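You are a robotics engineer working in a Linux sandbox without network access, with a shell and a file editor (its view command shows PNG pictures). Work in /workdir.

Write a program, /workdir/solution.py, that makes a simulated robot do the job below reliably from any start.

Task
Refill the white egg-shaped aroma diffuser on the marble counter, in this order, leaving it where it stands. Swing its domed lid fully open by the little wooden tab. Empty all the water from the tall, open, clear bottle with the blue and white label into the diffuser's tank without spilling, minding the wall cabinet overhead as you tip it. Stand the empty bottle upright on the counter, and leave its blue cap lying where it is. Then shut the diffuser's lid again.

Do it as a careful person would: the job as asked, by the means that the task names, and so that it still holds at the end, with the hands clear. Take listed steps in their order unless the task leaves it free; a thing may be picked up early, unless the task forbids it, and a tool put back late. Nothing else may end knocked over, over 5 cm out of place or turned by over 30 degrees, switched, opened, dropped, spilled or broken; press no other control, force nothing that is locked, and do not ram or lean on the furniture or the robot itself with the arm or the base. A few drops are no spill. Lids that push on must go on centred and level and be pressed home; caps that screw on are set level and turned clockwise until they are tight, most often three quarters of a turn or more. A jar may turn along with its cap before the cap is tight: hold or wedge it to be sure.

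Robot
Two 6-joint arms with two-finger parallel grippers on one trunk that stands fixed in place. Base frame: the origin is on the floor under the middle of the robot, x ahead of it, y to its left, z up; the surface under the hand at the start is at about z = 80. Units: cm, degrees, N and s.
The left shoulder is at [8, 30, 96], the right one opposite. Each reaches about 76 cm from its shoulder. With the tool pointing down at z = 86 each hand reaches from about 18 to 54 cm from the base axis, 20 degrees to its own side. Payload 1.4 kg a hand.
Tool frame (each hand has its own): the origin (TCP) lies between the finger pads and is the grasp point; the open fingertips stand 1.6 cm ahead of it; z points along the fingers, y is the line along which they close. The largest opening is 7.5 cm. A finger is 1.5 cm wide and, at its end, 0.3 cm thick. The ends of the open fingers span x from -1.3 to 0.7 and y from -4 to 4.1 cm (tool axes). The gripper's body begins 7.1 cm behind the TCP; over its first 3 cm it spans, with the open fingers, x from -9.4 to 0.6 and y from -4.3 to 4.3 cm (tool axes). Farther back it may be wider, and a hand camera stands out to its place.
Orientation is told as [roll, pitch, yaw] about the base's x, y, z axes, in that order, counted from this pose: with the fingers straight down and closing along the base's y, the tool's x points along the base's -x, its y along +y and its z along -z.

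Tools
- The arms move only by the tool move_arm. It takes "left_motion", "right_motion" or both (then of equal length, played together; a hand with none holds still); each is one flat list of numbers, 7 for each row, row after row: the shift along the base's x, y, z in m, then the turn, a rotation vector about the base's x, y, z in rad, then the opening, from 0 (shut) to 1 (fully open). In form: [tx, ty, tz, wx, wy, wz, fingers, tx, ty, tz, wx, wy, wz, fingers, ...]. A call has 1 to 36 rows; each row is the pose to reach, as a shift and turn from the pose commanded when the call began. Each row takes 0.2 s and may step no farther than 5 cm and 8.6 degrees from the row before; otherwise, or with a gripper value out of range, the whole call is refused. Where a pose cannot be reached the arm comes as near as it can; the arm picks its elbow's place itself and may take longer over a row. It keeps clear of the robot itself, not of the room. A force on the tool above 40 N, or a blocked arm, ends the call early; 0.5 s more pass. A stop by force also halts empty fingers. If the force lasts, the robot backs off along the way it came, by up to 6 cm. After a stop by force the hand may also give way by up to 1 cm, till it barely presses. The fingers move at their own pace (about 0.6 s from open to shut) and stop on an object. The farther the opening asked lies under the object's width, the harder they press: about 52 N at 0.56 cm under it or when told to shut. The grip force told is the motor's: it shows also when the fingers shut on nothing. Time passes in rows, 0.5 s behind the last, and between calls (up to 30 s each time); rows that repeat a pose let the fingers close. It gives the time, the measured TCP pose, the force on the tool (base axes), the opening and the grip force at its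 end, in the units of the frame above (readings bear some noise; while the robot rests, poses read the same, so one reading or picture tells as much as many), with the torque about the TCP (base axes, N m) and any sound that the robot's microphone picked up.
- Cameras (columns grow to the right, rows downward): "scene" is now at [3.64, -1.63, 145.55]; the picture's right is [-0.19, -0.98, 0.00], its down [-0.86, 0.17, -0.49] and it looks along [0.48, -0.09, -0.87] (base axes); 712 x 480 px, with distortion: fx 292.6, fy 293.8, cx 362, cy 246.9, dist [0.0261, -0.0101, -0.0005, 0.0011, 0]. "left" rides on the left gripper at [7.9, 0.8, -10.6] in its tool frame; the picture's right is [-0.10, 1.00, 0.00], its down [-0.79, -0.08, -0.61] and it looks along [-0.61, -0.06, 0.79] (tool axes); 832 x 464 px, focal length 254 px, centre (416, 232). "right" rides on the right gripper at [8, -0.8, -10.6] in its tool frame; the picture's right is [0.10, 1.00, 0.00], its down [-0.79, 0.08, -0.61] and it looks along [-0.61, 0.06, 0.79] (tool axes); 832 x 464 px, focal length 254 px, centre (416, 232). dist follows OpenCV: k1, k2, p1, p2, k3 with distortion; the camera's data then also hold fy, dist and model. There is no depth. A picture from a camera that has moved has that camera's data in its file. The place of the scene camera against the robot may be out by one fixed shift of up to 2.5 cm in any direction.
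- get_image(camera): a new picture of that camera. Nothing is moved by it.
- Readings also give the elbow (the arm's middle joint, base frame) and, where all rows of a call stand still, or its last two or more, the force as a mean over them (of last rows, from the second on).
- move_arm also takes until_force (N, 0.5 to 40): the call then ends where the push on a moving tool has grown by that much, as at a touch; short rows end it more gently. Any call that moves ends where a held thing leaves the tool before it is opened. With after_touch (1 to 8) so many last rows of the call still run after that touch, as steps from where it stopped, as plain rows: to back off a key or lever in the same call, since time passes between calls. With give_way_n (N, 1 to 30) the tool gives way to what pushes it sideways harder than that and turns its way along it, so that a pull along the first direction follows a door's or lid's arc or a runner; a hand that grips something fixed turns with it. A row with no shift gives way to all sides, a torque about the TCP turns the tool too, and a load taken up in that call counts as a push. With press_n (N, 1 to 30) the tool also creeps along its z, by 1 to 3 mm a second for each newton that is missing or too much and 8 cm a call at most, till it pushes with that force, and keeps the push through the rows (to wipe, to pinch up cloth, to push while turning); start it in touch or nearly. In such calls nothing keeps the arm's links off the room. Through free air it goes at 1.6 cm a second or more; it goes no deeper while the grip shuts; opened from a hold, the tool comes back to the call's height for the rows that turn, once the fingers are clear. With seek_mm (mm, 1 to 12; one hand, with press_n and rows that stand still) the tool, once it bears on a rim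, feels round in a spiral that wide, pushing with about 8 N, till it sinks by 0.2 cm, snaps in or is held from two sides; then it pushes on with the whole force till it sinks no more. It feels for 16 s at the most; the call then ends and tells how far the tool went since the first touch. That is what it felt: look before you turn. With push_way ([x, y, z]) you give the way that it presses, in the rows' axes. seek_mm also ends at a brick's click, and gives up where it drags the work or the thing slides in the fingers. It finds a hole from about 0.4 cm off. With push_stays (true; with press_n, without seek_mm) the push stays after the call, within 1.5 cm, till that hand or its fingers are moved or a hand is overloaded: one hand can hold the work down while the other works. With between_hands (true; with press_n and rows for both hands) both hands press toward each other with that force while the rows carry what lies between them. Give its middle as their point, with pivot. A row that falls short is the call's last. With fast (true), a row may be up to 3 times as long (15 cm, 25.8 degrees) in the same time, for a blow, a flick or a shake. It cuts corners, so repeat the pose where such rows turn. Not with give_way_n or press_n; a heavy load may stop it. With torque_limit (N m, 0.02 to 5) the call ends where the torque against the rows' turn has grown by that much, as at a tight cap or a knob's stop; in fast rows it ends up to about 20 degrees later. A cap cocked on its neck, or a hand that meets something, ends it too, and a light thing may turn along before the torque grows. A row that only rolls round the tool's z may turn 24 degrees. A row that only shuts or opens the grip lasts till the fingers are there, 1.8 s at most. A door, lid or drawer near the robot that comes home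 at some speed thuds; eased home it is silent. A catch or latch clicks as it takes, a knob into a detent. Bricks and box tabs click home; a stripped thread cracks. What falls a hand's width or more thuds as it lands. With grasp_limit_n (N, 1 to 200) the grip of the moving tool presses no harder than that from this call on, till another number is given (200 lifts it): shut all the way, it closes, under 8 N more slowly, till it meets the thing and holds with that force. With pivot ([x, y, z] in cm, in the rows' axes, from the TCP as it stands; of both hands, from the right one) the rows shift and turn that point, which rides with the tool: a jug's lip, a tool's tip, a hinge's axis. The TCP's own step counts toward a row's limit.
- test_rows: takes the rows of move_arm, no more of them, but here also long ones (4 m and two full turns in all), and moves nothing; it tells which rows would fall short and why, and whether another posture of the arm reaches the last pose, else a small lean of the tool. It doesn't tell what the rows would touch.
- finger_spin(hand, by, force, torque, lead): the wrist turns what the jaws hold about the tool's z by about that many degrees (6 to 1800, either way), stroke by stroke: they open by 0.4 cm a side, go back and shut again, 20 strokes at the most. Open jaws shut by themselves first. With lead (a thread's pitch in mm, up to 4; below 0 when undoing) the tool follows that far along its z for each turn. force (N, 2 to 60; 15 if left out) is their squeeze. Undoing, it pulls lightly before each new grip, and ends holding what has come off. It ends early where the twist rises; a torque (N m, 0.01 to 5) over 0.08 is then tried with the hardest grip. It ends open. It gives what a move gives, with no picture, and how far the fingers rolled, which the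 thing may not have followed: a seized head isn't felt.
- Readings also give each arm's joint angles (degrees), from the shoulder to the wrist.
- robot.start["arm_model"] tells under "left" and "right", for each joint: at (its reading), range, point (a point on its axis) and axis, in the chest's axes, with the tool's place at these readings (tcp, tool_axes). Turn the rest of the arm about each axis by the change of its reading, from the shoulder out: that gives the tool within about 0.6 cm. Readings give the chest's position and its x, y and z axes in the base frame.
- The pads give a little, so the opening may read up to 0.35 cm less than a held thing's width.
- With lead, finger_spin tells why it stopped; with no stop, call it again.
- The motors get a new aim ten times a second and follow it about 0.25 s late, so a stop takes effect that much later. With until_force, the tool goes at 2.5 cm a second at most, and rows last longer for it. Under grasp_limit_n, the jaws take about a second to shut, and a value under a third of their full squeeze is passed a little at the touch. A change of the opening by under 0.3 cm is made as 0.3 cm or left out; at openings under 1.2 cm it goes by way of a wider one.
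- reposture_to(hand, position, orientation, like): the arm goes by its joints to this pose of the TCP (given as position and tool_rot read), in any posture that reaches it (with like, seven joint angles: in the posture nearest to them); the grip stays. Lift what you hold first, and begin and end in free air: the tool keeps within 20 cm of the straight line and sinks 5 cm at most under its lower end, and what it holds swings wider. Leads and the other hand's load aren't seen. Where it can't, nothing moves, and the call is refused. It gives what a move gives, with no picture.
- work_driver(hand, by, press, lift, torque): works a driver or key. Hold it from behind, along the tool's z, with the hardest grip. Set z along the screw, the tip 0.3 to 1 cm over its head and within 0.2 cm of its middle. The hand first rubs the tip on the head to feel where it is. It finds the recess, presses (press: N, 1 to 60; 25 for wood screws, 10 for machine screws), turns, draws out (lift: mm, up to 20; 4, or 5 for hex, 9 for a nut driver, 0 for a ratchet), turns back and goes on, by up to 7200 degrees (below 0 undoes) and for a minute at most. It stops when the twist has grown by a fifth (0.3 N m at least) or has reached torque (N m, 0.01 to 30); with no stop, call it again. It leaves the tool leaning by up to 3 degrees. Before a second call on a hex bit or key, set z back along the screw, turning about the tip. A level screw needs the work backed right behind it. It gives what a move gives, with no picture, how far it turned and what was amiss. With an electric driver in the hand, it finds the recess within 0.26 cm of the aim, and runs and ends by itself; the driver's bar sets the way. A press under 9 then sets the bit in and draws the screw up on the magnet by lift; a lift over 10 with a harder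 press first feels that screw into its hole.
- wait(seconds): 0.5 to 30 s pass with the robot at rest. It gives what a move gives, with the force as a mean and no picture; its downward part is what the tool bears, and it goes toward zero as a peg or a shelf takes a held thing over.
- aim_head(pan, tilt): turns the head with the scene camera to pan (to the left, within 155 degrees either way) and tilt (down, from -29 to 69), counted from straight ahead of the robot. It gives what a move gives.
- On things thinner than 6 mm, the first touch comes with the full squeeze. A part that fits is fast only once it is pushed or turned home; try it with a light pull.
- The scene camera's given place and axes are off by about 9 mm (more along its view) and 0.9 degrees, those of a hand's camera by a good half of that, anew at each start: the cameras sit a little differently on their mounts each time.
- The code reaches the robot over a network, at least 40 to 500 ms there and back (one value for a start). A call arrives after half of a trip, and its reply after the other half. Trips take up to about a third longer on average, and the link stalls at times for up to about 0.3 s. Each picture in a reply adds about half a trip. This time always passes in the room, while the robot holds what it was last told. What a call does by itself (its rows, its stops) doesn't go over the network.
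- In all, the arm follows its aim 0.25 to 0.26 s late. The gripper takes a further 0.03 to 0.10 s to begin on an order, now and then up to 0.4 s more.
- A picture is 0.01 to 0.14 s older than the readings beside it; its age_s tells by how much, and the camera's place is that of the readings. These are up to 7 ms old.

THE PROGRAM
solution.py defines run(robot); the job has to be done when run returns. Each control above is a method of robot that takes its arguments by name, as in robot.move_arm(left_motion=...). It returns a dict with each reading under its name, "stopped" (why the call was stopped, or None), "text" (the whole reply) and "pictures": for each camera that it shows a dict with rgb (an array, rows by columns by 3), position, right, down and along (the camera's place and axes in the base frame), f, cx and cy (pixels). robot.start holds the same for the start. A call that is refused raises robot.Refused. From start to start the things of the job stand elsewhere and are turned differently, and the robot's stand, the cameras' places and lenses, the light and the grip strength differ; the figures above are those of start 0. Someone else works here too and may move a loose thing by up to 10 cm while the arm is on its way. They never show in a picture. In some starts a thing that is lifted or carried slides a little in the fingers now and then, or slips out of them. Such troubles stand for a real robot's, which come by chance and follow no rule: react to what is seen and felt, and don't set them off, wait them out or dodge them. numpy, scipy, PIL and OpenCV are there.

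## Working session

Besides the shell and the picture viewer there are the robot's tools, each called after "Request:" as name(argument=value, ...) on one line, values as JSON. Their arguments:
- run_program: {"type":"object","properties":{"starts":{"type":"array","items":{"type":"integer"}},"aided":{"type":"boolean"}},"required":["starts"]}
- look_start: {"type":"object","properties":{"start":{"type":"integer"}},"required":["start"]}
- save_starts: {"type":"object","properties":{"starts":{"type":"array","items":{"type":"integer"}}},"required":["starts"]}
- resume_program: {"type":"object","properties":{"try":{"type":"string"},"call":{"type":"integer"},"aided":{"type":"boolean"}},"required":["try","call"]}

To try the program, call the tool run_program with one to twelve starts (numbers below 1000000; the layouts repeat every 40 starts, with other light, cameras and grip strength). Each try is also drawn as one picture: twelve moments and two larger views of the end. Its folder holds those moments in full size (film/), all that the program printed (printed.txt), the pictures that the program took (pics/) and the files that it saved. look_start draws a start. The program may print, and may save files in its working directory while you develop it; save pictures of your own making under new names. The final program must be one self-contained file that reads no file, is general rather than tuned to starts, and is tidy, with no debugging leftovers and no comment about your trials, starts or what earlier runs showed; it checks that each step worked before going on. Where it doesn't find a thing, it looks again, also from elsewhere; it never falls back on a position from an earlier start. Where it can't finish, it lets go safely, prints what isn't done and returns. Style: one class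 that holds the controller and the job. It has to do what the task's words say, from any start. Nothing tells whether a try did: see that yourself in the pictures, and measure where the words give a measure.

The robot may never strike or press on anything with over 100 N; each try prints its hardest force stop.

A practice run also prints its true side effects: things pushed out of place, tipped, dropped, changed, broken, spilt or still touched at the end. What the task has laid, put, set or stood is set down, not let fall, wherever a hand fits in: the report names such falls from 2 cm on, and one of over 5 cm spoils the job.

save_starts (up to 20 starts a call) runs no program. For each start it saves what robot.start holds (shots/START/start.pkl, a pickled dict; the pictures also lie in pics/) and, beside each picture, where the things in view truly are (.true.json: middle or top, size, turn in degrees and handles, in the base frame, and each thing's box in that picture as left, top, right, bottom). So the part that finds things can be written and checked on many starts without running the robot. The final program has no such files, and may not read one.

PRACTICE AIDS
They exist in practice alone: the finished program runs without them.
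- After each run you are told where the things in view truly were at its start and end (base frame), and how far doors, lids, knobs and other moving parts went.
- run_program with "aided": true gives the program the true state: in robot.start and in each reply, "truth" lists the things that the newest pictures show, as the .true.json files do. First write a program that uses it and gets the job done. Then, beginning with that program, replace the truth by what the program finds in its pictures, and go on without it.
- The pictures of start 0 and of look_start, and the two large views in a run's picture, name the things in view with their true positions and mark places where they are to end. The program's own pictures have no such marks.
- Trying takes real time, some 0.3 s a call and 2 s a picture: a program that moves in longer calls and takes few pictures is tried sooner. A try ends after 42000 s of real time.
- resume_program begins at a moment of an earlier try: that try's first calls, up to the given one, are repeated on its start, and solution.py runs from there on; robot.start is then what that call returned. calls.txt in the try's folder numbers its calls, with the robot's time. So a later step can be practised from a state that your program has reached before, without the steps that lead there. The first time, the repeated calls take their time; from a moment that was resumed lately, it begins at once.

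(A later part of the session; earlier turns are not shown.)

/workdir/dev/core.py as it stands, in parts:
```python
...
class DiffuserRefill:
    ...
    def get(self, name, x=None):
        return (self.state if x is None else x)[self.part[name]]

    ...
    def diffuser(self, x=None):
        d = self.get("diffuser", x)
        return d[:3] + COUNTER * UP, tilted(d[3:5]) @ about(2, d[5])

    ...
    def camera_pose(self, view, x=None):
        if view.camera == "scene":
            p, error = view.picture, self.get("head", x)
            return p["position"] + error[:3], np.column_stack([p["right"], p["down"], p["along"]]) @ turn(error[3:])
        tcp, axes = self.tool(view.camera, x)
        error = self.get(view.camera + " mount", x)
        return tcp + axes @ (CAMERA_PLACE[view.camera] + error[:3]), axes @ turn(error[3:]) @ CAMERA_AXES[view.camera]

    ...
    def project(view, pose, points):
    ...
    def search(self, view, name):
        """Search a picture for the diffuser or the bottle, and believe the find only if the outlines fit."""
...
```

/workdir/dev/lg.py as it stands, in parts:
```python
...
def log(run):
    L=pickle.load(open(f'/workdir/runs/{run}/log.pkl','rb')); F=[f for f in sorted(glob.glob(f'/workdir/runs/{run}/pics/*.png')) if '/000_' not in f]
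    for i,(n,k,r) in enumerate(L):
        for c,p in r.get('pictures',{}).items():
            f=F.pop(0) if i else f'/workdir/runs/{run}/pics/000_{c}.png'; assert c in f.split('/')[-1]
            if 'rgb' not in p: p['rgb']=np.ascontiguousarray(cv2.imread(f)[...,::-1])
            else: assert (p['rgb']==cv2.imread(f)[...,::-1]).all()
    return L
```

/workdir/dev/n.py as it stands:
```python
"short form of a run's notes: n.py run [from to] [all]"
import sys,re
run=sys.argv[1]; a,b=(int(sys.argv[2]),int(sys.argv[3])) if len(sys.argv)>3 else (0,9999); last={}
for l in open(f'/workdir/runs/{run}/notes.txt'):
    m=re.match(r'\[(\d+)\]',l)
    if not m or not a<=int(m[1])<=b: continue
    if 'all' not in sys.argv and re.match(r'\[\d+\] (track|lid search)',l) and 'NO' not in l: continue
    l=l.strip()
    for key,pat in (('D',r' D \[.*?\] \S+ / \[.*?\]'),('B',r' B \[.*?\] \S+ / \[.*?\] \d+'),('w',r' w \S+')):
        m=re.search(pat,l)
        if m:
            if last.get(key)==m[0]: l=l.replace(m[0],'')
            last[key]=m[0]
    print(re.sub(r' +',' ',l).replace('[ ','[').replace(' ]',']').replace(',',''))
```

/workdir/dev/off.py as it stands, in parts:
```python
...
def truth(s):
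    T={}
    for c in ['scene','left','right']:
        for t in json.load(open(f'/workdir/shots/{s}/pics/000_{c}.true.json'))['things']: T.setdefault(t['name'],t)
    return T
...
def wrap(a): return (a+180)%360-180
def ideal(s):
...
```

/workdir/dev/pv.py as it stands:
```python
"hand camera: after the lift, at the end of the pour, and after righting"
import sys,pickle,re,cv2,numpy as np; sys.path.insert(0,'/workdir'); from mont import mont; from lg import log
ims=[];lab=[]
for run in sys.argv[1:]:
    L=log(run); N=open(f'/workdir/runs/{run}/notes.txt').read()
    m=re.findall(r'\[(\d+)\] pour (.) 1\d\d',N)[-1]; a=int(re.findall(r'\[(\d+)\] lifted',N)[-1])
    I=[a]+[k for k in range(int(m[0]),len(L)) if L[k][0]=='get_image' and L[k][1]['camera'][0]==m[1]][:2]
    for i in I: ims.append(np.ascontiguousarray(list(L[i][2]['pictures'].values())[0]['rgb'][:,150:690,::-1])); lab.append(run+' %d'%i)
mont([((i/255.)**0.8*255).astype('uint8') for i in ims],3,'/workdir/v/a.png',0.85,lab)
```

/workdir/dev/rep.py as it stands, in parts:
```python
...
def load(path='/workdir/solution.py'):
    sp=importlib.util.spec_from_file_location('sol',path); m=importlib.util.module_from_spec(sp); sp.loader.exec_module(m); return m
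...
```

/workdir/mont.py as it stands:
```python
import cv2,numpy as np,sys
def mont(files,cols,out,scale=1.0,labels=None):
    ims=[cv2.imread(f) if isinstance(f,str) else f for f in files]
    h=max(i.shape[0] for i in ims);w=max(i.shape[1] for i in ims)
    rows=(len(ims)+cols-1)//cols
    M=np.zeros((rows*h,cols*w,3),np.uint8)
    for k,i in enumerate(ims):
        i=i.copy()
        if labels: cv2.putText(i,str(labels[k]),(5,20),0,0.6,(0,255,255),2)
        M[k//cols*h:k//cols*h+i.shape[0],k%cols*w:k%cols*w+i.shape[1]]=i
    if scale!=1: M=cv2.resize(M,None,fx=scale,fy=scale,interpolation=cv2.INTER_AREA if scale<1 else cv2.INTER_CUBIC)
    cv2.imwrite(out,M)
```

View /workdir/v/a.png

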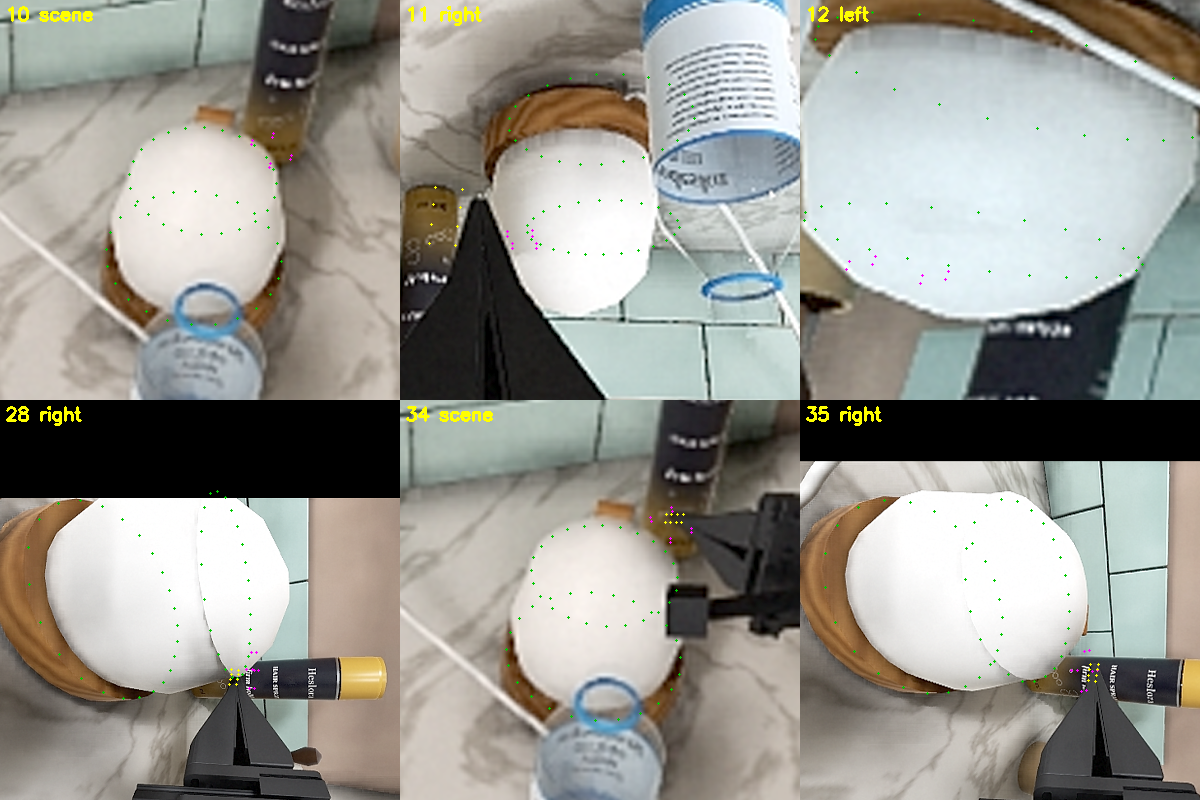

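```bash
cd /workdir && python3 dev/n.py 023_start11 0 110 all | cut -c1-170
```

```text
[2] search scene bottle 92/113 tab 0/0
[2] lid search [46. 0.] 0.21
[2] search scene diffuser 37/39 tab 8/8
[12] track scene bottle 87/113 tab 8/8
[12] track scene diffuser 37/39 tab 8/8
[12] track scene diffuser 37/39 tab 8/8
[12] track right diffuser 31/38 tab 0/0
[12] track left diffuser 53/54 tab 7/8
[12] survey r 0 lid -0.0 /0 D [65.8 -13.9 85.5] 0 / [66.2 -13.9] B [36.1 -1.0 89.4] 0 / [36.2 -1.1 89.4] 0 w 0.0 wall 75.1 -49.5
[12] plan right 2.7 [[-24.0 8.0 -60.0] [-40.0 16.0 -12.0]]
[14] track scene bottle 88/113 tab 0/0
[15] track scene diffuser 0/0 tab 0/0 NO
[16] track right diffuser 92/103 tab 0/0
[18] track right diffuser 41/58 tab 0/6
[22] track right diffuser 56/65 tab 0/0
[22] close in r 0 lid -0.0 /-0 D [65.8 -13.9 85.5] 0 / [65.9 -13.9] B [36.1 -1.0 89.4] 0 / [36.1 -0.9 89.4] 0 miss [-1.1 1.3 -0.1]
[27] track right diffuser 56/65 tab 0/0
[27] close in r 0 lid 1.2 /-0 D [66.0 -14.0 85.5] 0 / [66.1 -13.9] B [36.1 -1.0 89.4] 0 / [36.1 -1. 89.4] 0 miss [-0.3 -0.3 -0.3]
[32] track right diffuser 37/50 tab 0/0
[32] close in r 0 lid 2.7 /-0 D [66.0 -14.0 85.5] 0 / [66. -13.9] B [36.1 -1.0 89.4] 0 / [36. -1. 89.4] 0 miss [0.1 0. 0.1]
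[37] track right diffuser 11/16 tab 0/0 NO
[38] track scene diffuser 6/10 tab 2/3 NO
[39] lid search [24. -0.] 0.05
[39] search right diffuser 0/0 tab 0/0 NO
[39] lid search [142. -0.] 0.03
[39] search scene diffuser 6/34 tab 0/0 NO
[39] lid search [142. -0.] 0.03
[39] search scene diffuser 6/35 tab 0/0 NO
[39] SETBACK the diffuser is not where it was
[46] track scene bottle 95/114 tab 7/7
[46] track scene diffuser 39/40 tab 8/8
[46] track scene diffuser 37/39 tab 7/8
[46] track right diffuser 30/34 tab 0/0
[46] track left diffuser 37/40 tab 5/6
[46] survey r 0 lid -0.0 /-0 D [66.1 -14.8 85.5] 0 / [65.8 -14.9] B [36.1 -1.0 89.4] 0 / [35.9 -1. 89.4] 0 wall 74.4 -50.5
[46] plan left 3.2 [[-32.0 8.0 -60.0] [-48.0 8.0 0.0]]
[48] track scene bottle 94/114 tab 7/8
[49] track scene diffuser 35/38 tab 7/8
[51] track left diffuser 1/18 tab 0/16 NO
[52] track scene diffuser 26/35 tab 0/7
[56] SETBACK the left arm was held back on its way
[63] track scene bottle 91/111 tab 0/8
[63] track scene diffuser 30/38 tab 0/7
[63] track scene diffuser 30/38 tab 0/7
[63] track right diffuser 35/40 tab 0/0
[63] track left diffuser 31/42 tab 0/6
[63] survey r 0 lid -0.0 /-0 D [68.4 -13.4 85.5] 0 / [68.1 -13.6] B [36.1 -1.0 89.4] 0 / [35.9 -1.1 89.4] 0 wall 74.5 -50.5
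[63] plan right 9.2 [[-16.0 8.0 -60.0] [-32.0 8.0 -12.0]]
[65] track scene bottle 91/111 tab 0/0
[66] track scene diffuser 16/19 tab 0/0 NO
[67] track right diffuser 83/103 tab 0/0
[69] track right diffuser 38/41 tab 0/0
[74] track right diffuser 29/48 tab 0/0
[74] close in r 0 lid -0.0 /-0 D [68.4 -13.5 85.5] 0 / [68.1 -13.7] miss [-0.1 -0. -0.3]
[79] track right diffuser 11/19 tab 0/0 NO
[80] track scene diffuser 2/10 tab 0/5 NO
[81] lid search [-4. -0.] 0.05
[81] search right diffuser 0/0 tab 0/0 NO
[81] lid search [130. -0.] 0.04
[81] search scene diffuser 8/36 tab 0/0 NO
[81] lid search [130. -0.] 0.04
[81] search scene diffuser 6/36 tab 0/0 NO
[81] SETBACK the diffuser is not where it was
[88] track scene bottle 89/112 tab 0/7
[88] track scene diffuser 28/37 tab 0/7
[88] track scene diffuser 28/37 tab 0/7
[88] track right diffuser 38/41 tab 0/0
[88] track left diffuser 38/50 tab 0/6
[88] survey r 0 lid -0.0 /-0 D [67.9 -14.9 85.5] 0 / [67.6 -15.1] wall 74.4 -50.5
[88] plan right 10.4 [[-16.0 16.0 -48.0] [-40.0 16.0 -24.0]]
[90] track scene bottle 88/113 tab 0/0
[91] track scene diffuser 17/19 tab 0/0 NO
[92] track right diffuser 103/118 tab 0/0
[94] track right diffuser 42/51 tab 0/0
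[99] track right diffuser 12/26 tab 0/0 NO
[100] track scene diffuser 3/6 tab 0/3 NO
[101] lid search [-2. -0.] 0.08
[101] search right diffuser 0/0 tab 0/0 NO
[101] lid search [140. -0.] 0.02
[101] search scene diffuser 7/35 tab 0/0 NO
[101] lid search [142. -0.] 0.02
[101] search scene diffuser 5/32 tab 0/0 NO
[101] SETBACK the diffuser is not where it was
[108] track scene bottle 91/115 tab 0/7
[108] track scene diffuser 29/39 tab 0/7
[108] track scene diffuser 32/40 tab 0/7
[108] track right diffuser 24/30 tab 0/0
[108] track left diffuser 22/35 tab 0/5
[108] survey r 0 lid -0.0 /-0 D [68.1 -15.1 85.5] 0 / [67.5 -15.2] B [36.1 -1.0 89.4] 0 / [35.8 -1.1 89.4] 0 wall 74.2 -50.5
[108] plan right 13.0 [[-24.0 0.0 -48.0] [-40.0 8.0 -12.0]]
[110] track scene bottle 93/114 tab 0/2
```

```bash
cd /workdir && python3 dev/ro.py 023_start11 10,18,22,27,37,38,49,51,52 | grep yaw
```

```text
10 scene yaw 34 true 36 tilt [ 0.1 -0.1] 0 lid 0 -0.0
18 right yaw 32 true 36 tilt [0.3 0.4] 0 lid -0 -0.0
22 right yaw 21 true 36 tilt [0.7 0.6] 0 lid -0 -0.0
27 right yaw 20 true 32 tilt [0.6 0.6] 0 lid -0 1.2
37 right yaw 20 true 27 tilt [0.6 0.7] 0 lid -0 1.8
38 scene yaw 20 true 27 tilt [0.6 0.7] 0 lid -0 1.8
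49 scene yaw 27 true 28 tilt [0.4 0.5] 0 lid -0 -0.0
51 left yaw 27 true -3 tilt [0.4 0.5] 0 lid -0 -0.0
52 scene yaw 27 true -3 tilt [0.4 0.5] 0 lid -0 -0.0
```

View /workdir/v/a.png

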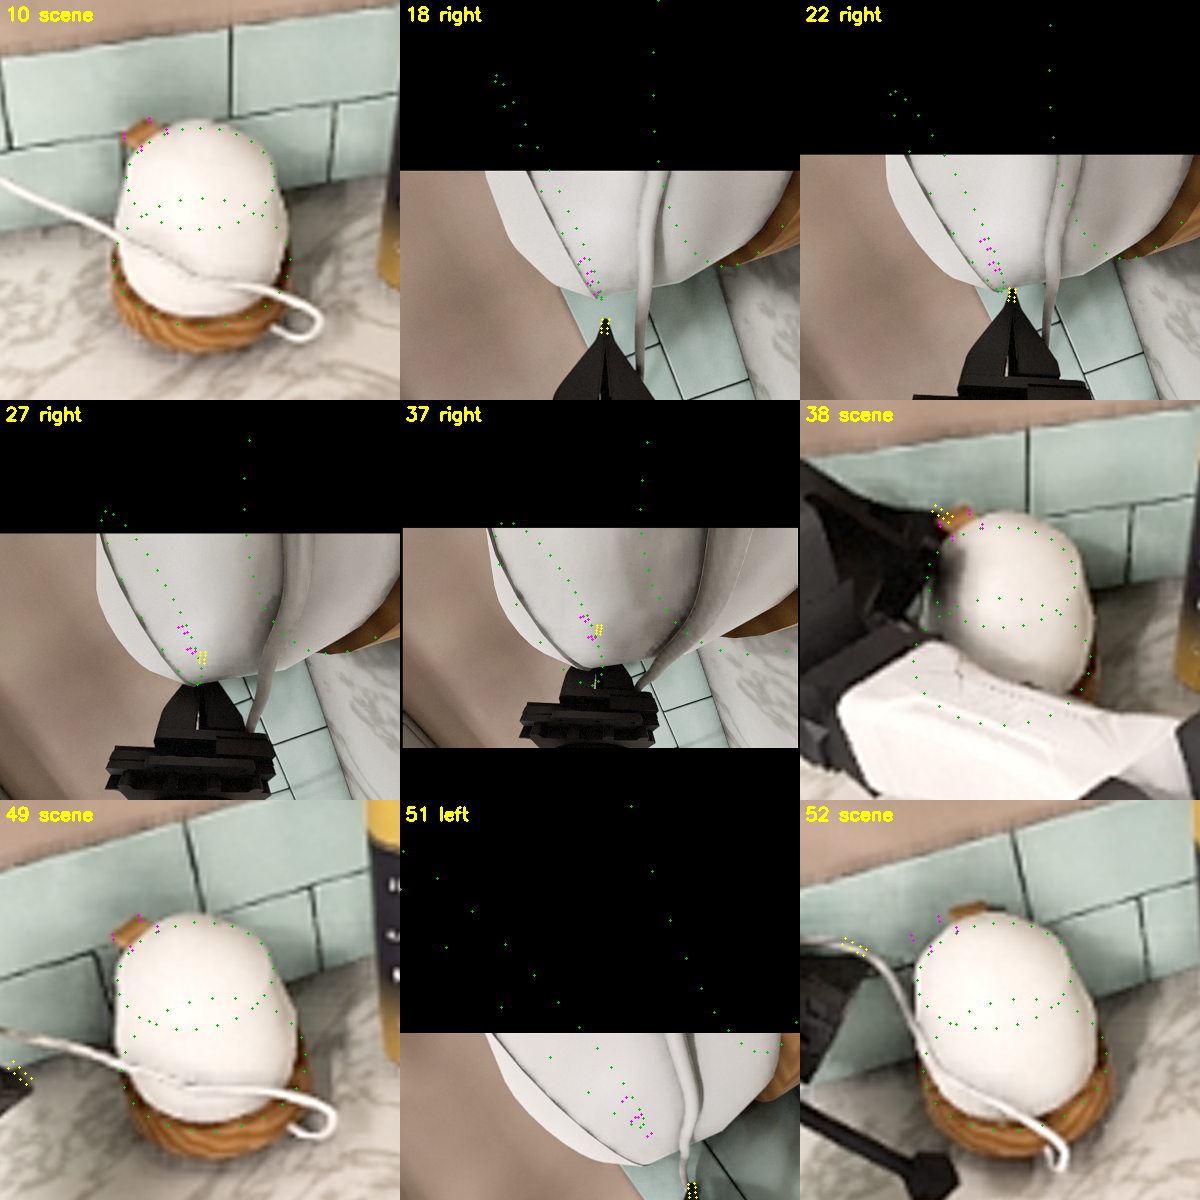

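```bash
cd /workdir; cat > dev/c3.py <<'E'
from off import *
S=sorted(range(40),key=lambda s:wrap(truth(s)['aroma diffuser']['yaw']-90)); ims=[];lab=[]
for s in S:
    j,T=ideal(s); st=j.robot.start; v=SimpleNamespace(camera='scene',picture=st['pictures']['scene']); pose=j.camera_pose(v)
    m=np.array(T['distilled water bottle cap']['centre'][:2])-[33,-20]; plug=np.r_[m+[77.6,3.5],100]
    c=j.project(v,pose,(j.diffuser()[0]*1.2+plug*0.8)/2); sc=1.25
    ims.append(cv2.warpAffine(np.ascontiguousarray(v.picture['rgb'][...,::-1]),np.array([[sc,0,100-c[0]*sc],[0,sc,100-c[1]*sc]]),(200,200),flags=cv2.INTER_CUBIC)); lab.append('%d %d'%(s,wrap(T['aroma diffuser']['yaw']-90)))
    print('%d:%d(%d,%d|%d,%d)'%(s,wrap(T['aroma diffuser']['yaw']-90),*(j.diffuser()[0][:2]-m).round(),*m),end=' ')
mont(ims,8,'/workdir/v/a.png',1,lab)
E
python3 dev/c3.py
```

```text
32:-180(60,-16|0,0) 8:-172(65,-12|-5,5) 31:-172(66,-14|-5,5) 26:-170(53,-22|-5,5) 37:-169(68,-16|-5,5) 9:-158(63,-11|-5,-5) 3:-149(54,-18|-5,5) 21:-128(69,-13|-5,5) 0:-127(54,-24|0,0) 30:-110(54,-20|0,0) 20:-102(67,-8|0,0) 36:-98(67,-10|0,0) 7:-96(73,-15|-5,5) 23:-90(60,-15|-5,5) 18:-88(72,-6|0,0) 29:-82(72,-12|-5,5) 17:-81(62,-18|-5,10) 16:-80(72,-14|-5,0) 10:-76(71,-10|0,0) 39:-76(60,-19|-5,10) 5:-68(69,-11|0,0) 25:-59(67,-20|-5,5) 24:-40(69,-11|-5,0) 12:-23(58,-24|0,0) 27:11(59,-18|0,0) 19:12(61,-12|-5,5) 33:13(68,-15|-5,5) 11:36(71,-19|-5,5) 38:55(64,-18|-5,5) 1:66(74,-11|-5,-5) 28:73(72,-13|-5,5) 6:77(66,-14|-5,5) 15:98(69,-20|0,0) 2:113(56,-16|0,0) 4:118(67,-9|0,0) 35:134(73,-16|-5,5) 13:146(73,-20|0,0) 34:158(64,-9|0,0) 22:165(65,-13|0,0) 14:174(62,-20|-5,5) 
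```

View /workdir/v/a.png

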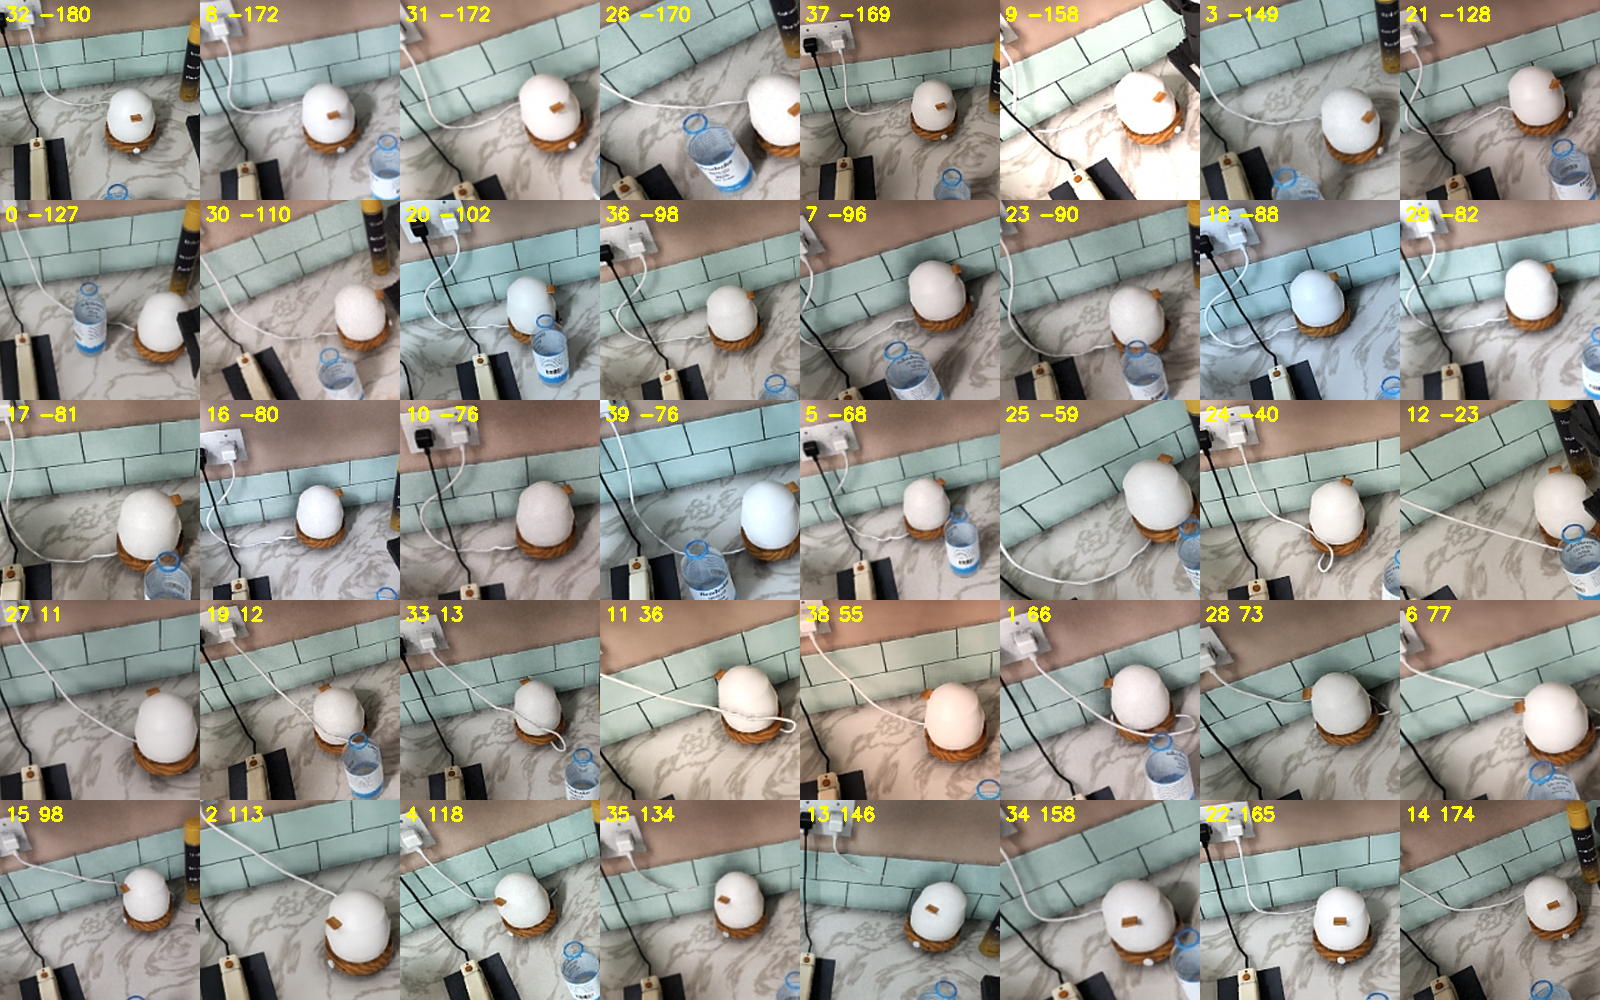

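```bash
cd /workdir && cat > dev/b.py <<'E'
"very brief notes: b.py run [from to]: plans, setbacks, and changes of the true state"
import sys,re,pickle,numpy as np
for run in [a for a in sys.argv[1:] if '_' in a]:
    L=pickle.load(open(f'/workdir/runs/{run}/log.pkl','rb')); ev=[]; last={}
    for i,(n,k,r) in enumerate(L):
        for t in r.get('truth',[]):
            if t['name'] in('aroma diffuser',):
                v=np.array([*t['centre'][:2],t['yaw']/8,t.get('tilt',0)/5])
                if t['name'] not in last or np.abs(v-last[t['name']]).max()>.45: ev.append((i,'D%s y%d t%d'%(t['centre'][:2],(t['yaw']+90)%360-180,t.get('tilt',0)))); last[t['name']]=v
    for l in open(f'/workdir/runs/{run}/notes.txt'):
        m=re.match(r'\[(\d+)\] (.*)',l)
        if not m: continue
        if re.match('SETBACK|plan',m[2]): ev.append((int(m[1]),m[2].replace('.0,',',').replace('.0]',']').replace('SETBACK','!!')))
        elif re.match('lifted|stood|down',m[2]): ev.append((int(m[1]),m[2].split()[0]))
        elif m[2].startswith('survey'): ev.append((int(m[1]),'survey '+re.search(r'lid \S+ \S+',m[2])[0]))
        elif m[2].startswith('push') and 'true' in m[2]: ev.append((int(m[1]),'>%.0f'%float(m[2].split()[-1]) if m[2].split()[-1]!='None' else '>?'))
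    print('==',run,' '.join((e if e[0]=='>' else '| %d %s'%(i,e)) for i,e in sorted(ev,key=lambda e:e[0])).replace(',',''))
E
python3 dev/b.py 023_start{1,13,15,18,19,24,25,27,33,38}
```

```text
== 023_start1 | 0 D[68.6 -16.1] y66 t0 | 12 survey lid -0.0 /0 | 12 plan right 1.4 [[-24 8 -72] [-24 32 -48]] | 30 D[68.6 -16.6] y66 t0 | 34 D[69.0 -17.5] y65 t4 >4 | 39 D[68.9 -17.6] y65 t1 >19 >27 | 54 !! the right arm was held back on its way | 61 survey lid 29.0 /23 | 61 plan right 2.1 [[-24 8 -60] [-32 8 12]] >35 | 84 !! the right arm was held back on its way | 91 survey lid 35.2 /32 | 91 plan right 1.9 [[-40 8 -12] [-40 24 12]] | 108 !! the right arm was held back on its way | 115 survey lid 36.3 /36 | 115 plan right 1.7 [[-24 16 -96] [-32 24 -96]] >49 >56 | 149 !! the right arm was held back on its way | 150 D[68.3 -16.2] y45 t0 | 156 survey lid 59.5 /59 | 156 plan right 1.1 [[-32 16 -12] [-32 16 24]] >70 >77 >86 >95 >105 | 196 survey lid 105.0 /105 | 196 plan right 7.6 (array([7.4 0.  2.4]) [12 7 1.5]) | 213 lifted | 214 plan  5.0 [[-20 -50 4 0] [-34.7 -44.2 3.2 -0.1] [-28.8 -44.2 4.1 0.2] [-10 -50 6 0.8]] | 239 down | 242 stood | 248 survey lid 105.0 /105 | 248 plan right 0.7 [[-32 32 60] [-32 32 60]] >95 >84 >73 >61 >50 >39 >29 >19 >8 >-0 | 307 survey lid -0.0 /0
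== 023_start13 | 0 D[72.9 -20.5] y146 t0 | 12 survey lid -0.0 /0 | 12 plan right 1.1 [[-24 24 -84] [-16 16 -108]] >8 >17 >29 >39 >49 >61 >73 >85 >95 | 63 D[72.7 -21.0] y140 t1 >98 | 74 survey lid 97.5 /102 | 74 plan right 3.7 (array([10.3  0.   1.3]) [52 7 1.5]) | 89 lifted | 90 plan  1.2 [[-20 -50 1 0] [-20 -50 2.2 0] [-20 -50 1.7 0] [-20 -50 1 0]] | 116 down | 119 stood | 125 survey lid 98.8 /99 | 125 plan right 5.9 [[0 16 -108] [0 32 -72]] | 134 !! the right arm was held back on its way | 141 survey lid 99.1 /102 | 141 plan right 9.1 [[0 16 -48] [24 24 -24]] | 154 !! the right arm was held back on its way | 161 survey lid 99.1 /98 | 161 plan right 4.0 [[-8 16 -24] [16 24 -12]] | 188 !! the right arm was held back on its way | 195 survey lid 98.4 /99 | 195 plan right 4.1 [[0 24 -108] [8 32 -60]] | 203 !! the right arm was held back on its way | 210 survey lid 99.6 /99 | 210 plan right 6.3 [[0 16 -36] [24 24 -36]] | 219 !! the right arm was held back on its way | 221 !! the right arm was held back on its way | 228 survey lid 98.1 /99 | 228 plan right 7.1 [[-8 -8 -12] [16 16 0]] | 239 !! the right arm was held back on its way | 245 survey lid 97.5 /98 | 245 plan right 5.1 [[0 24 -108] [16 32 -60]] | 253 !! the right arm was held back on its way
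== 023_start15 | 0 D[68.9 -20.3] y98 t0 | 12 survey lid -0.0 /0 | 12 plan right 1.0 [[-48 8 84] [-40 8 60]] >10 >17 >28 >41 >48 >60 >70 >81 >92 >104 | 72 survey lid 105.0 /104 | 72 plan right 11.5 (array([7.4 0.  2.4]) [60 5 6]) | 89 lifted | 90 plan  2.0 [[-10 -50 1 0] [-10 -50 2.7 -0.1] [-10 -50 2.8 -0.2] [-10 -50 4 -0.8]] | 113 down | 116 stood | 122 survey lid 105.0 /104 | 122 plan right 1.1 [[8 16 0] [8 16 0]] >95 >86 >75 >64 >54 >42 >32 >21 >11 >-0 | 182 survey lid -0.0 /0
== 023_start18 | 0 D[71.8 -6.0] y-88 t0 | 12 survey lid -0.0 /0 | 12 plan right 1.1 [[48 0 84] [48 -16 84]] >9 >21 >27 >38 >53 >63 >74 >86 >98 >105 | 71 survey lid 105.0 /103 | 71 plan right 9.0 (array([10.3  0.   1.3]) [-12 5 6]) | 86 lifted | 87 plan  1.5 [[30 60 4 0] [30 60 2.2 0] [30 60 1.7 0] [30 60 1 0]] | 111 down | 114 stood | 120 survey lid 105.0 /103 | 120 plan right 1.0 [[8 16 -72] [8 16 -72]] | 146 !! the right arm was held back on its way | 153 !! the bottle is not to be seen | 159 !! the bottle is not to be seen | 165 !! the bottle is not to be seen | 171 !! the bottle is not to be seen | 177 !! the bottle is not to be seen | 183 !! the bottle is not to be seen | 189 !! the bottle is not to be seen
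== 023_start19 | 0 D[55.6 -7.3] y12 t0 | 12 survey lid -0.0 /0 | 12 plan left 1.3 [[-72 24 -84] [-72 32 -96]] | 23 D[55.9 -7.2] y8 t0 | 27 D[56.2 -7.2] y4 t0 | 32 D[56.7 -7.5] y-3 t0 | 34 !! the left arm was held back on its way | 41 survey lid -0.0 /0 | 41 plan right 1.7 [[64 32 60] [72 24 84]] >7 >14 >24 >34 >46 >58 >71 >84 >95 >105 | 100 survey lid 105.0 /104 | 100 plan right 5.3 (array([8.9 0.  2. ]) [60 7 1.5]) | 115 lifted | 116 plan  3.2 [[40 100 2.2 0] [50 80 4 0] [50 80 4 0] [60 100 4 0]] | 141 down | 144 stood | 150 survey lid 105.0 /104 | 150 plan right 0.5 [[72 48 -60] [72 48 -60]] >95 >84 >74 >62 >52 >41 >30 >20 >6 >-0 | 203 D[56.9 -7.6] y1 t0 | 204 D[57.4 -8.0] y8 t0 | 212 survey lid -0.0 /1
== 023_start24 | 0 D[64.4 -11.3] y-40 t0 | 12 survey lid -0.0 /0 | 12 plan right 1.4 [[32 24 72] [48 32 84]] >10 >19 >30 >40 | 42 D[64.9 -11.3] y-34 t0 >51 >63 | 50 D[64.5 -11.2] y-38 t0 >73 >85 >95 >105 | 73 survey lid 105.0 /102 | 73 plan right 6.2 (array([8.9 0.  2. ]) [52 7 1.5]) | 89 lifted | 90 plan  3.8 [[30 40 0 0.8] [50.6 59.4 0.8 0.8] [60 50 1.2 0.8] [80 30 4 0]] | 112 down | 115 stood | 121 survey lid 105.0 /102 | 121 plan right 0.6 [[32 48 -60] [32 48 -60]] >94 >84 >73 >62 >52 >42 >31 >20 >6 >-0 | 178 D[64.6 -11.7] y-33 t0 | 186 survey lid -0.0 /1
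== 023_start25 | 0 D[62.1 -15.1] y-59 t0 | 12 survey lid -0.0 /0 | 12 plan right 2.0 [[8 8 60] [32 24 -24]] >11 >18 | 39 D[62.4 -14.7] y-55 t0 >29 >39 >50 >59 >71 >83 >94 >104 | 78 survey lid 105.0 /102 | 78 plan right 5.4 (array([8.9 0.  2. ]) [52 7 1.5]) | 93 lifted | 94 plan  5.5 [[30 30 1 0] [30 40 4 0] [30 40 4 0] [40 50 6 0]] | 117 down | 120 stood | 126 survey lid 105.0 /102 | 126 plan right 0.6 [[32 32 -48] [32 32 -48]] >96 >86 >76 >65 >54 >43 >33 >20 >10 >-0 | 189 survey lid -0.0 /-0
== 023_start27 | 0 D[59.3 -18.2] y11 t3 | 12 survey lid -0.0 /0 | 12 plan left 2.8 [[-48 16 -72] [-64 16 -12]] | 29 D[59.1 -18.7] y11 t4 >12 >18 >27 >36 | 44 D[59.2 -18.8] y7 t4 >46 >51 >55 | 58 !! the fingertips came off the tab | 65 survey lid 55.1 /54 | 65 plan right 1.1 [[72 16 36] [72 24 60]] | 74 D[59.4 -18.3] y7 t3 >37 | 95 !! the fingertips came off the tab | 101 survey lid 36.7 /38 | 101 plan right 1.6 [[72 8 36] [80 16 12]] >23 | 115 !! the fingertips came off the tab | 121 survey lid 22.9 /24 | 121 plan right 2.5 [[-48 8 -36] [-48 24 -36]] | 137 !! the diffuser is not where it was | 144 survey lid 9.9 /11 | 144 plan right 2.7 [[64 8 48] [80 16 12]] >-0 | 174 !! the fingertips came off the tab | 181 survey lid -0.0 /1 | 181 plan left 3.1 [[-56 8 -60] [-64 24 -72]] | 196 !! the left arm was held back on its way | 199 !! the left arm was held back on its way | 202 !! the left arm was held back on its way | 209 survey lid -0.0 /1 | 209 plan left 3.2 [[-56 8 -60] [-64 24 -72]] >5 >20 >24 | 237 D[59.3 -18.8] y7 t4 >37 >41 >51 | 249 D[59.2 -18.7] y11 t5 >61 >73 >90 >101 | 272 survey lid 104.2 /103 | 272 plan right 8.2 (array([7.4 0.  2.4]) [84 7 1.5]) | 289 lifted | 290 plan  2.3 [[-30 -80 1 0] [-57.8 -83.9 4.1 0] [-57.9 -86.2 3.6 0] [-60 -90 2.2 0]] | 292 D[59.4 -18.7] y4 t3 |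 295 D[59.5 -18.8] y-2 t3 | 299 D[59.7 -18.8] y-8 t3 | 301 D[60.8 -18.4] y-23 t3 | 305 D[62.0 -17.8] y-26 t3 | 307 !! the right arm was held back on its way | 308 plan  2.8 [[-30 -90 0 -0.8] [-43.5 -90 3.9 -0.1] [-47.3 -90 3.4 -0.3] [-60 -90 2.2 -0.8]] | 335 down | 338 stood
== 023_start33 | 0 D[63.4 -10.2] y13 t0 | 12 survey lid -0.0 /0 | 12 plan left 3.1 [[-48 8 -60] [-64 16 -12]] | 16 D[64.2 -9.4] y-2 t0 | 18 D[64.5 -9.4] y-6 t0 | 20 !! the left arm was held back on its way | 27 survey lid -0.0 /0 | 27 plan left 3.9 [[-48 8 -60] [-64 16 -12]] | 31 D[64.7 -9.3] y-10 t0 | 34 D[65.9 -9.0] y-28 t0 | 35 !! the left arm was held back on its way | 42 survey lid -0.0 /0 | 42 plan left 6.3 [[-40 8 -60] [-64 16 -12]] | 55 !! the diffuser is not where it was | 62 survey lid -0.0 /0 | 62 plan right 2.3 [[32 24 60] [56 32 36]] | 75 !! the right arm was held back on its way | 82 survey lid -0.0 /0 | 82 plan right 2.3 [[32 32 60] [56 32 36]] | 95 D[66.0 -9.0] y-24 t0 | 102 D[65.6 -8.7] y-20 t0 >10 >15 >27 >37 | 118 D[65.8 -8.5] y-16 t0 >48 >58 >68 | 130 D[64.5 -8.6] y-30 t0 >77 >87 >98 | 149 survey lid 100.9 /98 | 149 plan right 10.3 (array([7.4 0.  2.4]) [60 7 1.5]) | 164 lifted | 165 plan  7.0 [[30 40 4 0.8] [10 60 6 0] [10 60 6 0] [20 60 6 -1.6]] | 188 down | 191 stood | 197 survey lid 101.5 /98 | 197 plan right 0.7 [[48 32 12] [48 32 12]] >90 >82 >71 >61 >51 >40 >30 >18 >7 >-0 | 256 survey lid -0.0 /0
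== 023_start38 | 0 D[59.0 -13.2] y55 t3 | 12 survey lid -0.0 /0 | 12 plan right 1.1 [[-32 16 -84] [-32 32 -36]] >10 >20 >28 >41 >53 >64 >75 >86 >96 >104 | 75 survey lid 105.0 /103 | 75 plan left 4.1 (array([8.9 0.  2. ]) [-52 7 1.5]) | 91 lifted | 92 plan  2.3 [[-50 -60 1 0] [-50 -60 2.7 -0.1] [-50 -60 2.4 -0.3] [-50 -60 2.2 -0.8]] | 93 D[59.8 -13.5] y49 t3 | 115 down | 118 stood | 124 survey lid 105.0 /103 | 124 plan right 0.5 [[-40 32 48] [-40 32 48]] >95 >84 >73 >62 >51 >40 >30 >19 >11 >-0 | 183 survey lid -0.0 /0
```

```bash
cd /workdir && python3 - <<'E'
import pickle
L=pickle.load(open('runs/023_start15/log.pkl','rb'))
for i in (0,len(L)-1,len(L)-3):
    print([t for t in L[i][2]['truth'] if 'diffuser' in t['name'] or t['name']=='distilled water bottle'])
names=set(t['name'] for n,k,r in L for t in r.get('truth',[])); print(names)
E
for s in 13 15 19 18 33 1 24 25 38; do echo $s; python3 dev/n.py 023_start$s | grep " pour " | sed 's/lid [^ ]* [^ ]*//' ; done; python3 dev/pv.py 023_start13 023_start15 023_start18
```

```text
[{'name': 'aroma diffuser lid', 'centre': [68.9, -20.2, 92.0], 'handles': [[68.2, -15.0, 91.5]], 'moves': 'turns', 'axis': [0.99, 0.14, 0.0], 'pivot': [69.6, -25.1, 91.1], 'now': -0.0, 'shut_open': [0.0, 105.0]}, {'name': 'distilled water bottle', 'centre': [35.0, -7.3, 89.4], 'size': [6.8, 6.8, 18.8], 'yaw': 178.0, 'tilt': 0, 'foot_top_z': [80.0, 98.8]}, {'name': 'aroma diffuser', 'centre': [68.9, -20.3, 85.5], 'size': [12.4, 12.4, 11.0], 'yaw': -172.0, 'tilt': 0, 'foot_top_z': [80.0, 91.0]}]
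[{'name': 'aroma diffuser lid', 'centre': [69.0, -20.1, 92.0], 'handles': [[68.3, -14.8, 91.5]], 'moves': 'turns', 'axis': [0.99, 0.12, 0.0], 'pivot': [69.6, -24.9, 91.1], 'now': -0.0, 'shut_open': [0.0, 105.0]}, {'name': 'distilled water bottle', 'centre': [35.4, -7.4, 89.4], 'size': [6.8, 6.8, 18.8], 'yaw': 82.0, 'tilt': 0, 'foot_top_z': [80.0, 98.8]}, {'name': 'aroma diffuser', 'centre': [69.0, -20.2, 85.5], 'size': [12.4, 12.4, 11.0], 'yaw': -173.0, 'tilt': 0, 'foot_top_z': [80.0, 91.0]}]
[{'name': 'aroma diffuser lid', 'centre': [69.0, -20.1, 92.0], 'handles': [[68.3, -14.8, 91.5]], 'moves': 'turns', 'axis': [0.99, 0.12, 0.0], 'pivot': [69.6, -24.9, 91.1], 'now': -0.0, 'shut_open': [0.0, 105.0]}, {'name': 'distilled water bottle', 'centre': [35.4, -7.4, 89.4], 'size': [6.8, 6.8, 18.8], 'yaw': 82.0, 'tilt': 0, 'foot_top_z': [80.0, 98.8]}, {'name': 'aroma diffuser', 'centre': [69.0, -20.2, 85.5], 'size': [12.4, 12.4, 11.0], 'yaw': -173.0, 'tilt': 0, 'foot_top_z': [80.0, 91.0]}]
{'make-up brush', 'brush pot', 'aroma diffuser key', 'aroma diffuser cord', 'distilled water bottle cap', 'heat mat', 'hair straightener', 'hair towel', 'straightener arm', 'aroma diffuser', 'hair spray can', 'hair dryer switch', 'straightener key', 'hair dryer cord', 'body lotion bottle', 'distilled water bottle', 'hair straightener plug', 'face cloths drawer', 'dressing counter', 'aroma diffuser lid', 'hair spray can cap', 'hair dryer', 'aroma diffuser plug', 'pegs drawer', 'hair straightener cord', 'body lotion bottle pump'}
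13
[100] pour r 44  D [72.7 -21.2 85.5] 0 / [72.8 -21.] B [68.9 -10.9 94.2] 44 / [69.2 -10.8 94.2] 44 miss [0. -0.1 -0.2]
[104] pour r 68  B [69.2 -11.1 94.9] 67 / [69.3 -11. 94.9] 67 miss [0.1 -0.2 0.1]
[106] pour r 127  D [72.6 -21.1 85.5] 0 / [72.8 -21.] B [70.9 -14.9 101.2] 130 / [70.8 -14.7 101.1] 130 w 6.35 miss [0.3 -0.1 0.2]
15
[96] pour r 44  B [64.3 -10.7 94.3] 44 / [64.2 -11.1 94.4] 44 miss [0.2 -0.2 -0.2]
[99] pour r 68  D [69.0 -20.2 85.5] 0 / [69.4 -20.3] B [64.3 -10.7 94.7] 67 / [64.1 -11.1 94.8] 67 miss [0.1 -0.1 -0.3]
[101] pour r 127  B [65.6 -14.3 104.3] 129 / [65.3 -14.8 104.6] 130 w 6.44 miss [-0. -0. 0.7]
19
[125] pour r 44  B [63.5 -16.1 95.1] 43 / [63. -16.4 95.2] 44 miss [-0.1 0.1 -0.1]
[129] pour r 68  B [64.0 -15.3 97.2] 68 / [63.7 -15.8 97.4] 68 miss [-0.1 0.2 -0.3]
[131] pour r 127  B [63.1 -9.2 104.9] 132 / [62.8 -9.9 105.] 132 w 6.35 miss [-0.3 -0. 1.]
18
[96] pour r 44  D [71.8 -6.0 85.5] 0 / [72.3 -6.] B [71.5 -17.2 94.7] 43 / [72.3 -17. 94.9] 44 w 6.38 miss [-0.1 -0.2 -0.1]
[99] pour r 68  B [71.6 -16.7 95.0] 66 / [72.4 -16.4 94.8] 68 miss [0. 0.3 -0.2]
[101] pour r 127  B [71.4 -13.2 101.7] 129 / [72.4 -12.6 101.8] 130 w 6.35 miss [-0. 0.1 0.8]
33
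[172] pour r 44  B [61.2 -18.9 97.1] 44 / [61.2 -18.9 97.3] 44 miss [0.1 -0. 0.1]
[175] pour r 68  B [61.5 -18.8 97.1] 68 / [61.3 -18.4 97.5] 67 miss [0.1 0.2 -0.1]
[177] pour r 127  B [65.6 -15.7 106.4] 130 / [65.3 -15.2 106.7] 129 miss [-0.1 0.1 0.9]
1
[222] pour r 44  D [68.0 -16.0 85.5] 0 / [67.8 -16.1] B [65.0 -5.9 94.6] 45 / [64.2 -5.8 94.9] 44 w 6.35 miss [-0.1 -0.1 -0.1]
[226] pour r 68  D [68.0 -16.0 85.5] 0 / [67.8 -16.2] B [66.5 -5.5 94.9] 69 / [65.6 -5.3 95.4] 68 miss [-0.1 0.2 0.1]
[228] pour r 127  B [66.1 -9.2 106.0] 130 / [65.2 -9.7 106.6] 130 miss [0.1 -0.1 0.8]
24
[96] pour r 44  B [64.6 -21.4 93.2] 41 / [64.4 -22. 93.1] 42 miss [-0.3 0.1 -0.2]
[100] pour r 68  B [66.9 -21.0 93.1] 67 / [66.8 -21.8 93.4] 68 miss [-0. 0.1 -0.2]
[102] pour r 127  B [67.5 -17.1 104.3] 128 / [67.3 -17.7 104.5] 130 w 6.31 miss [0.3 0.2 0.7]
25
[101] pour r 44  B [56.4 -24.0 95.3] 43 / [56.5 -24. 95.1] 44 miss [-0.2 -0.1 -0.2]
[104] pour r 68  B [56.9 -23.8 98.0] 66 / [56.9 -23.8 97.6] 67 miss [0.3 0.3 -0.]
[106] pour r 127  B [61.9 -20.9 106.8] 130 / [62. -21.5 106.6] 130 w 6.38 miss [-0.1 -0. 0.5]
38
[100] pour l 44  D [59.8 -13.3 85.8] 3 / [59.5 -13.7] B [64.1 -3.4 93.8] 44 / [63.5 -3.3 94.4] 44 miss [-0. -0.1 -0.2]
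[103] pour l 68  B [64.2 -3.5 94.2] 67 / [63.6 -3.4 94.8] 68 miss [0.1 -0.1 -0.3]
[105] pour l 127  D [59.7 -13.3 85.8] 3 / [59.5 -13.7] B [62.2 -6.4 102.7] 129 / [61.4 -6.7 103.3] 130 w 6.35 miss [0.1 0. 1.]
```

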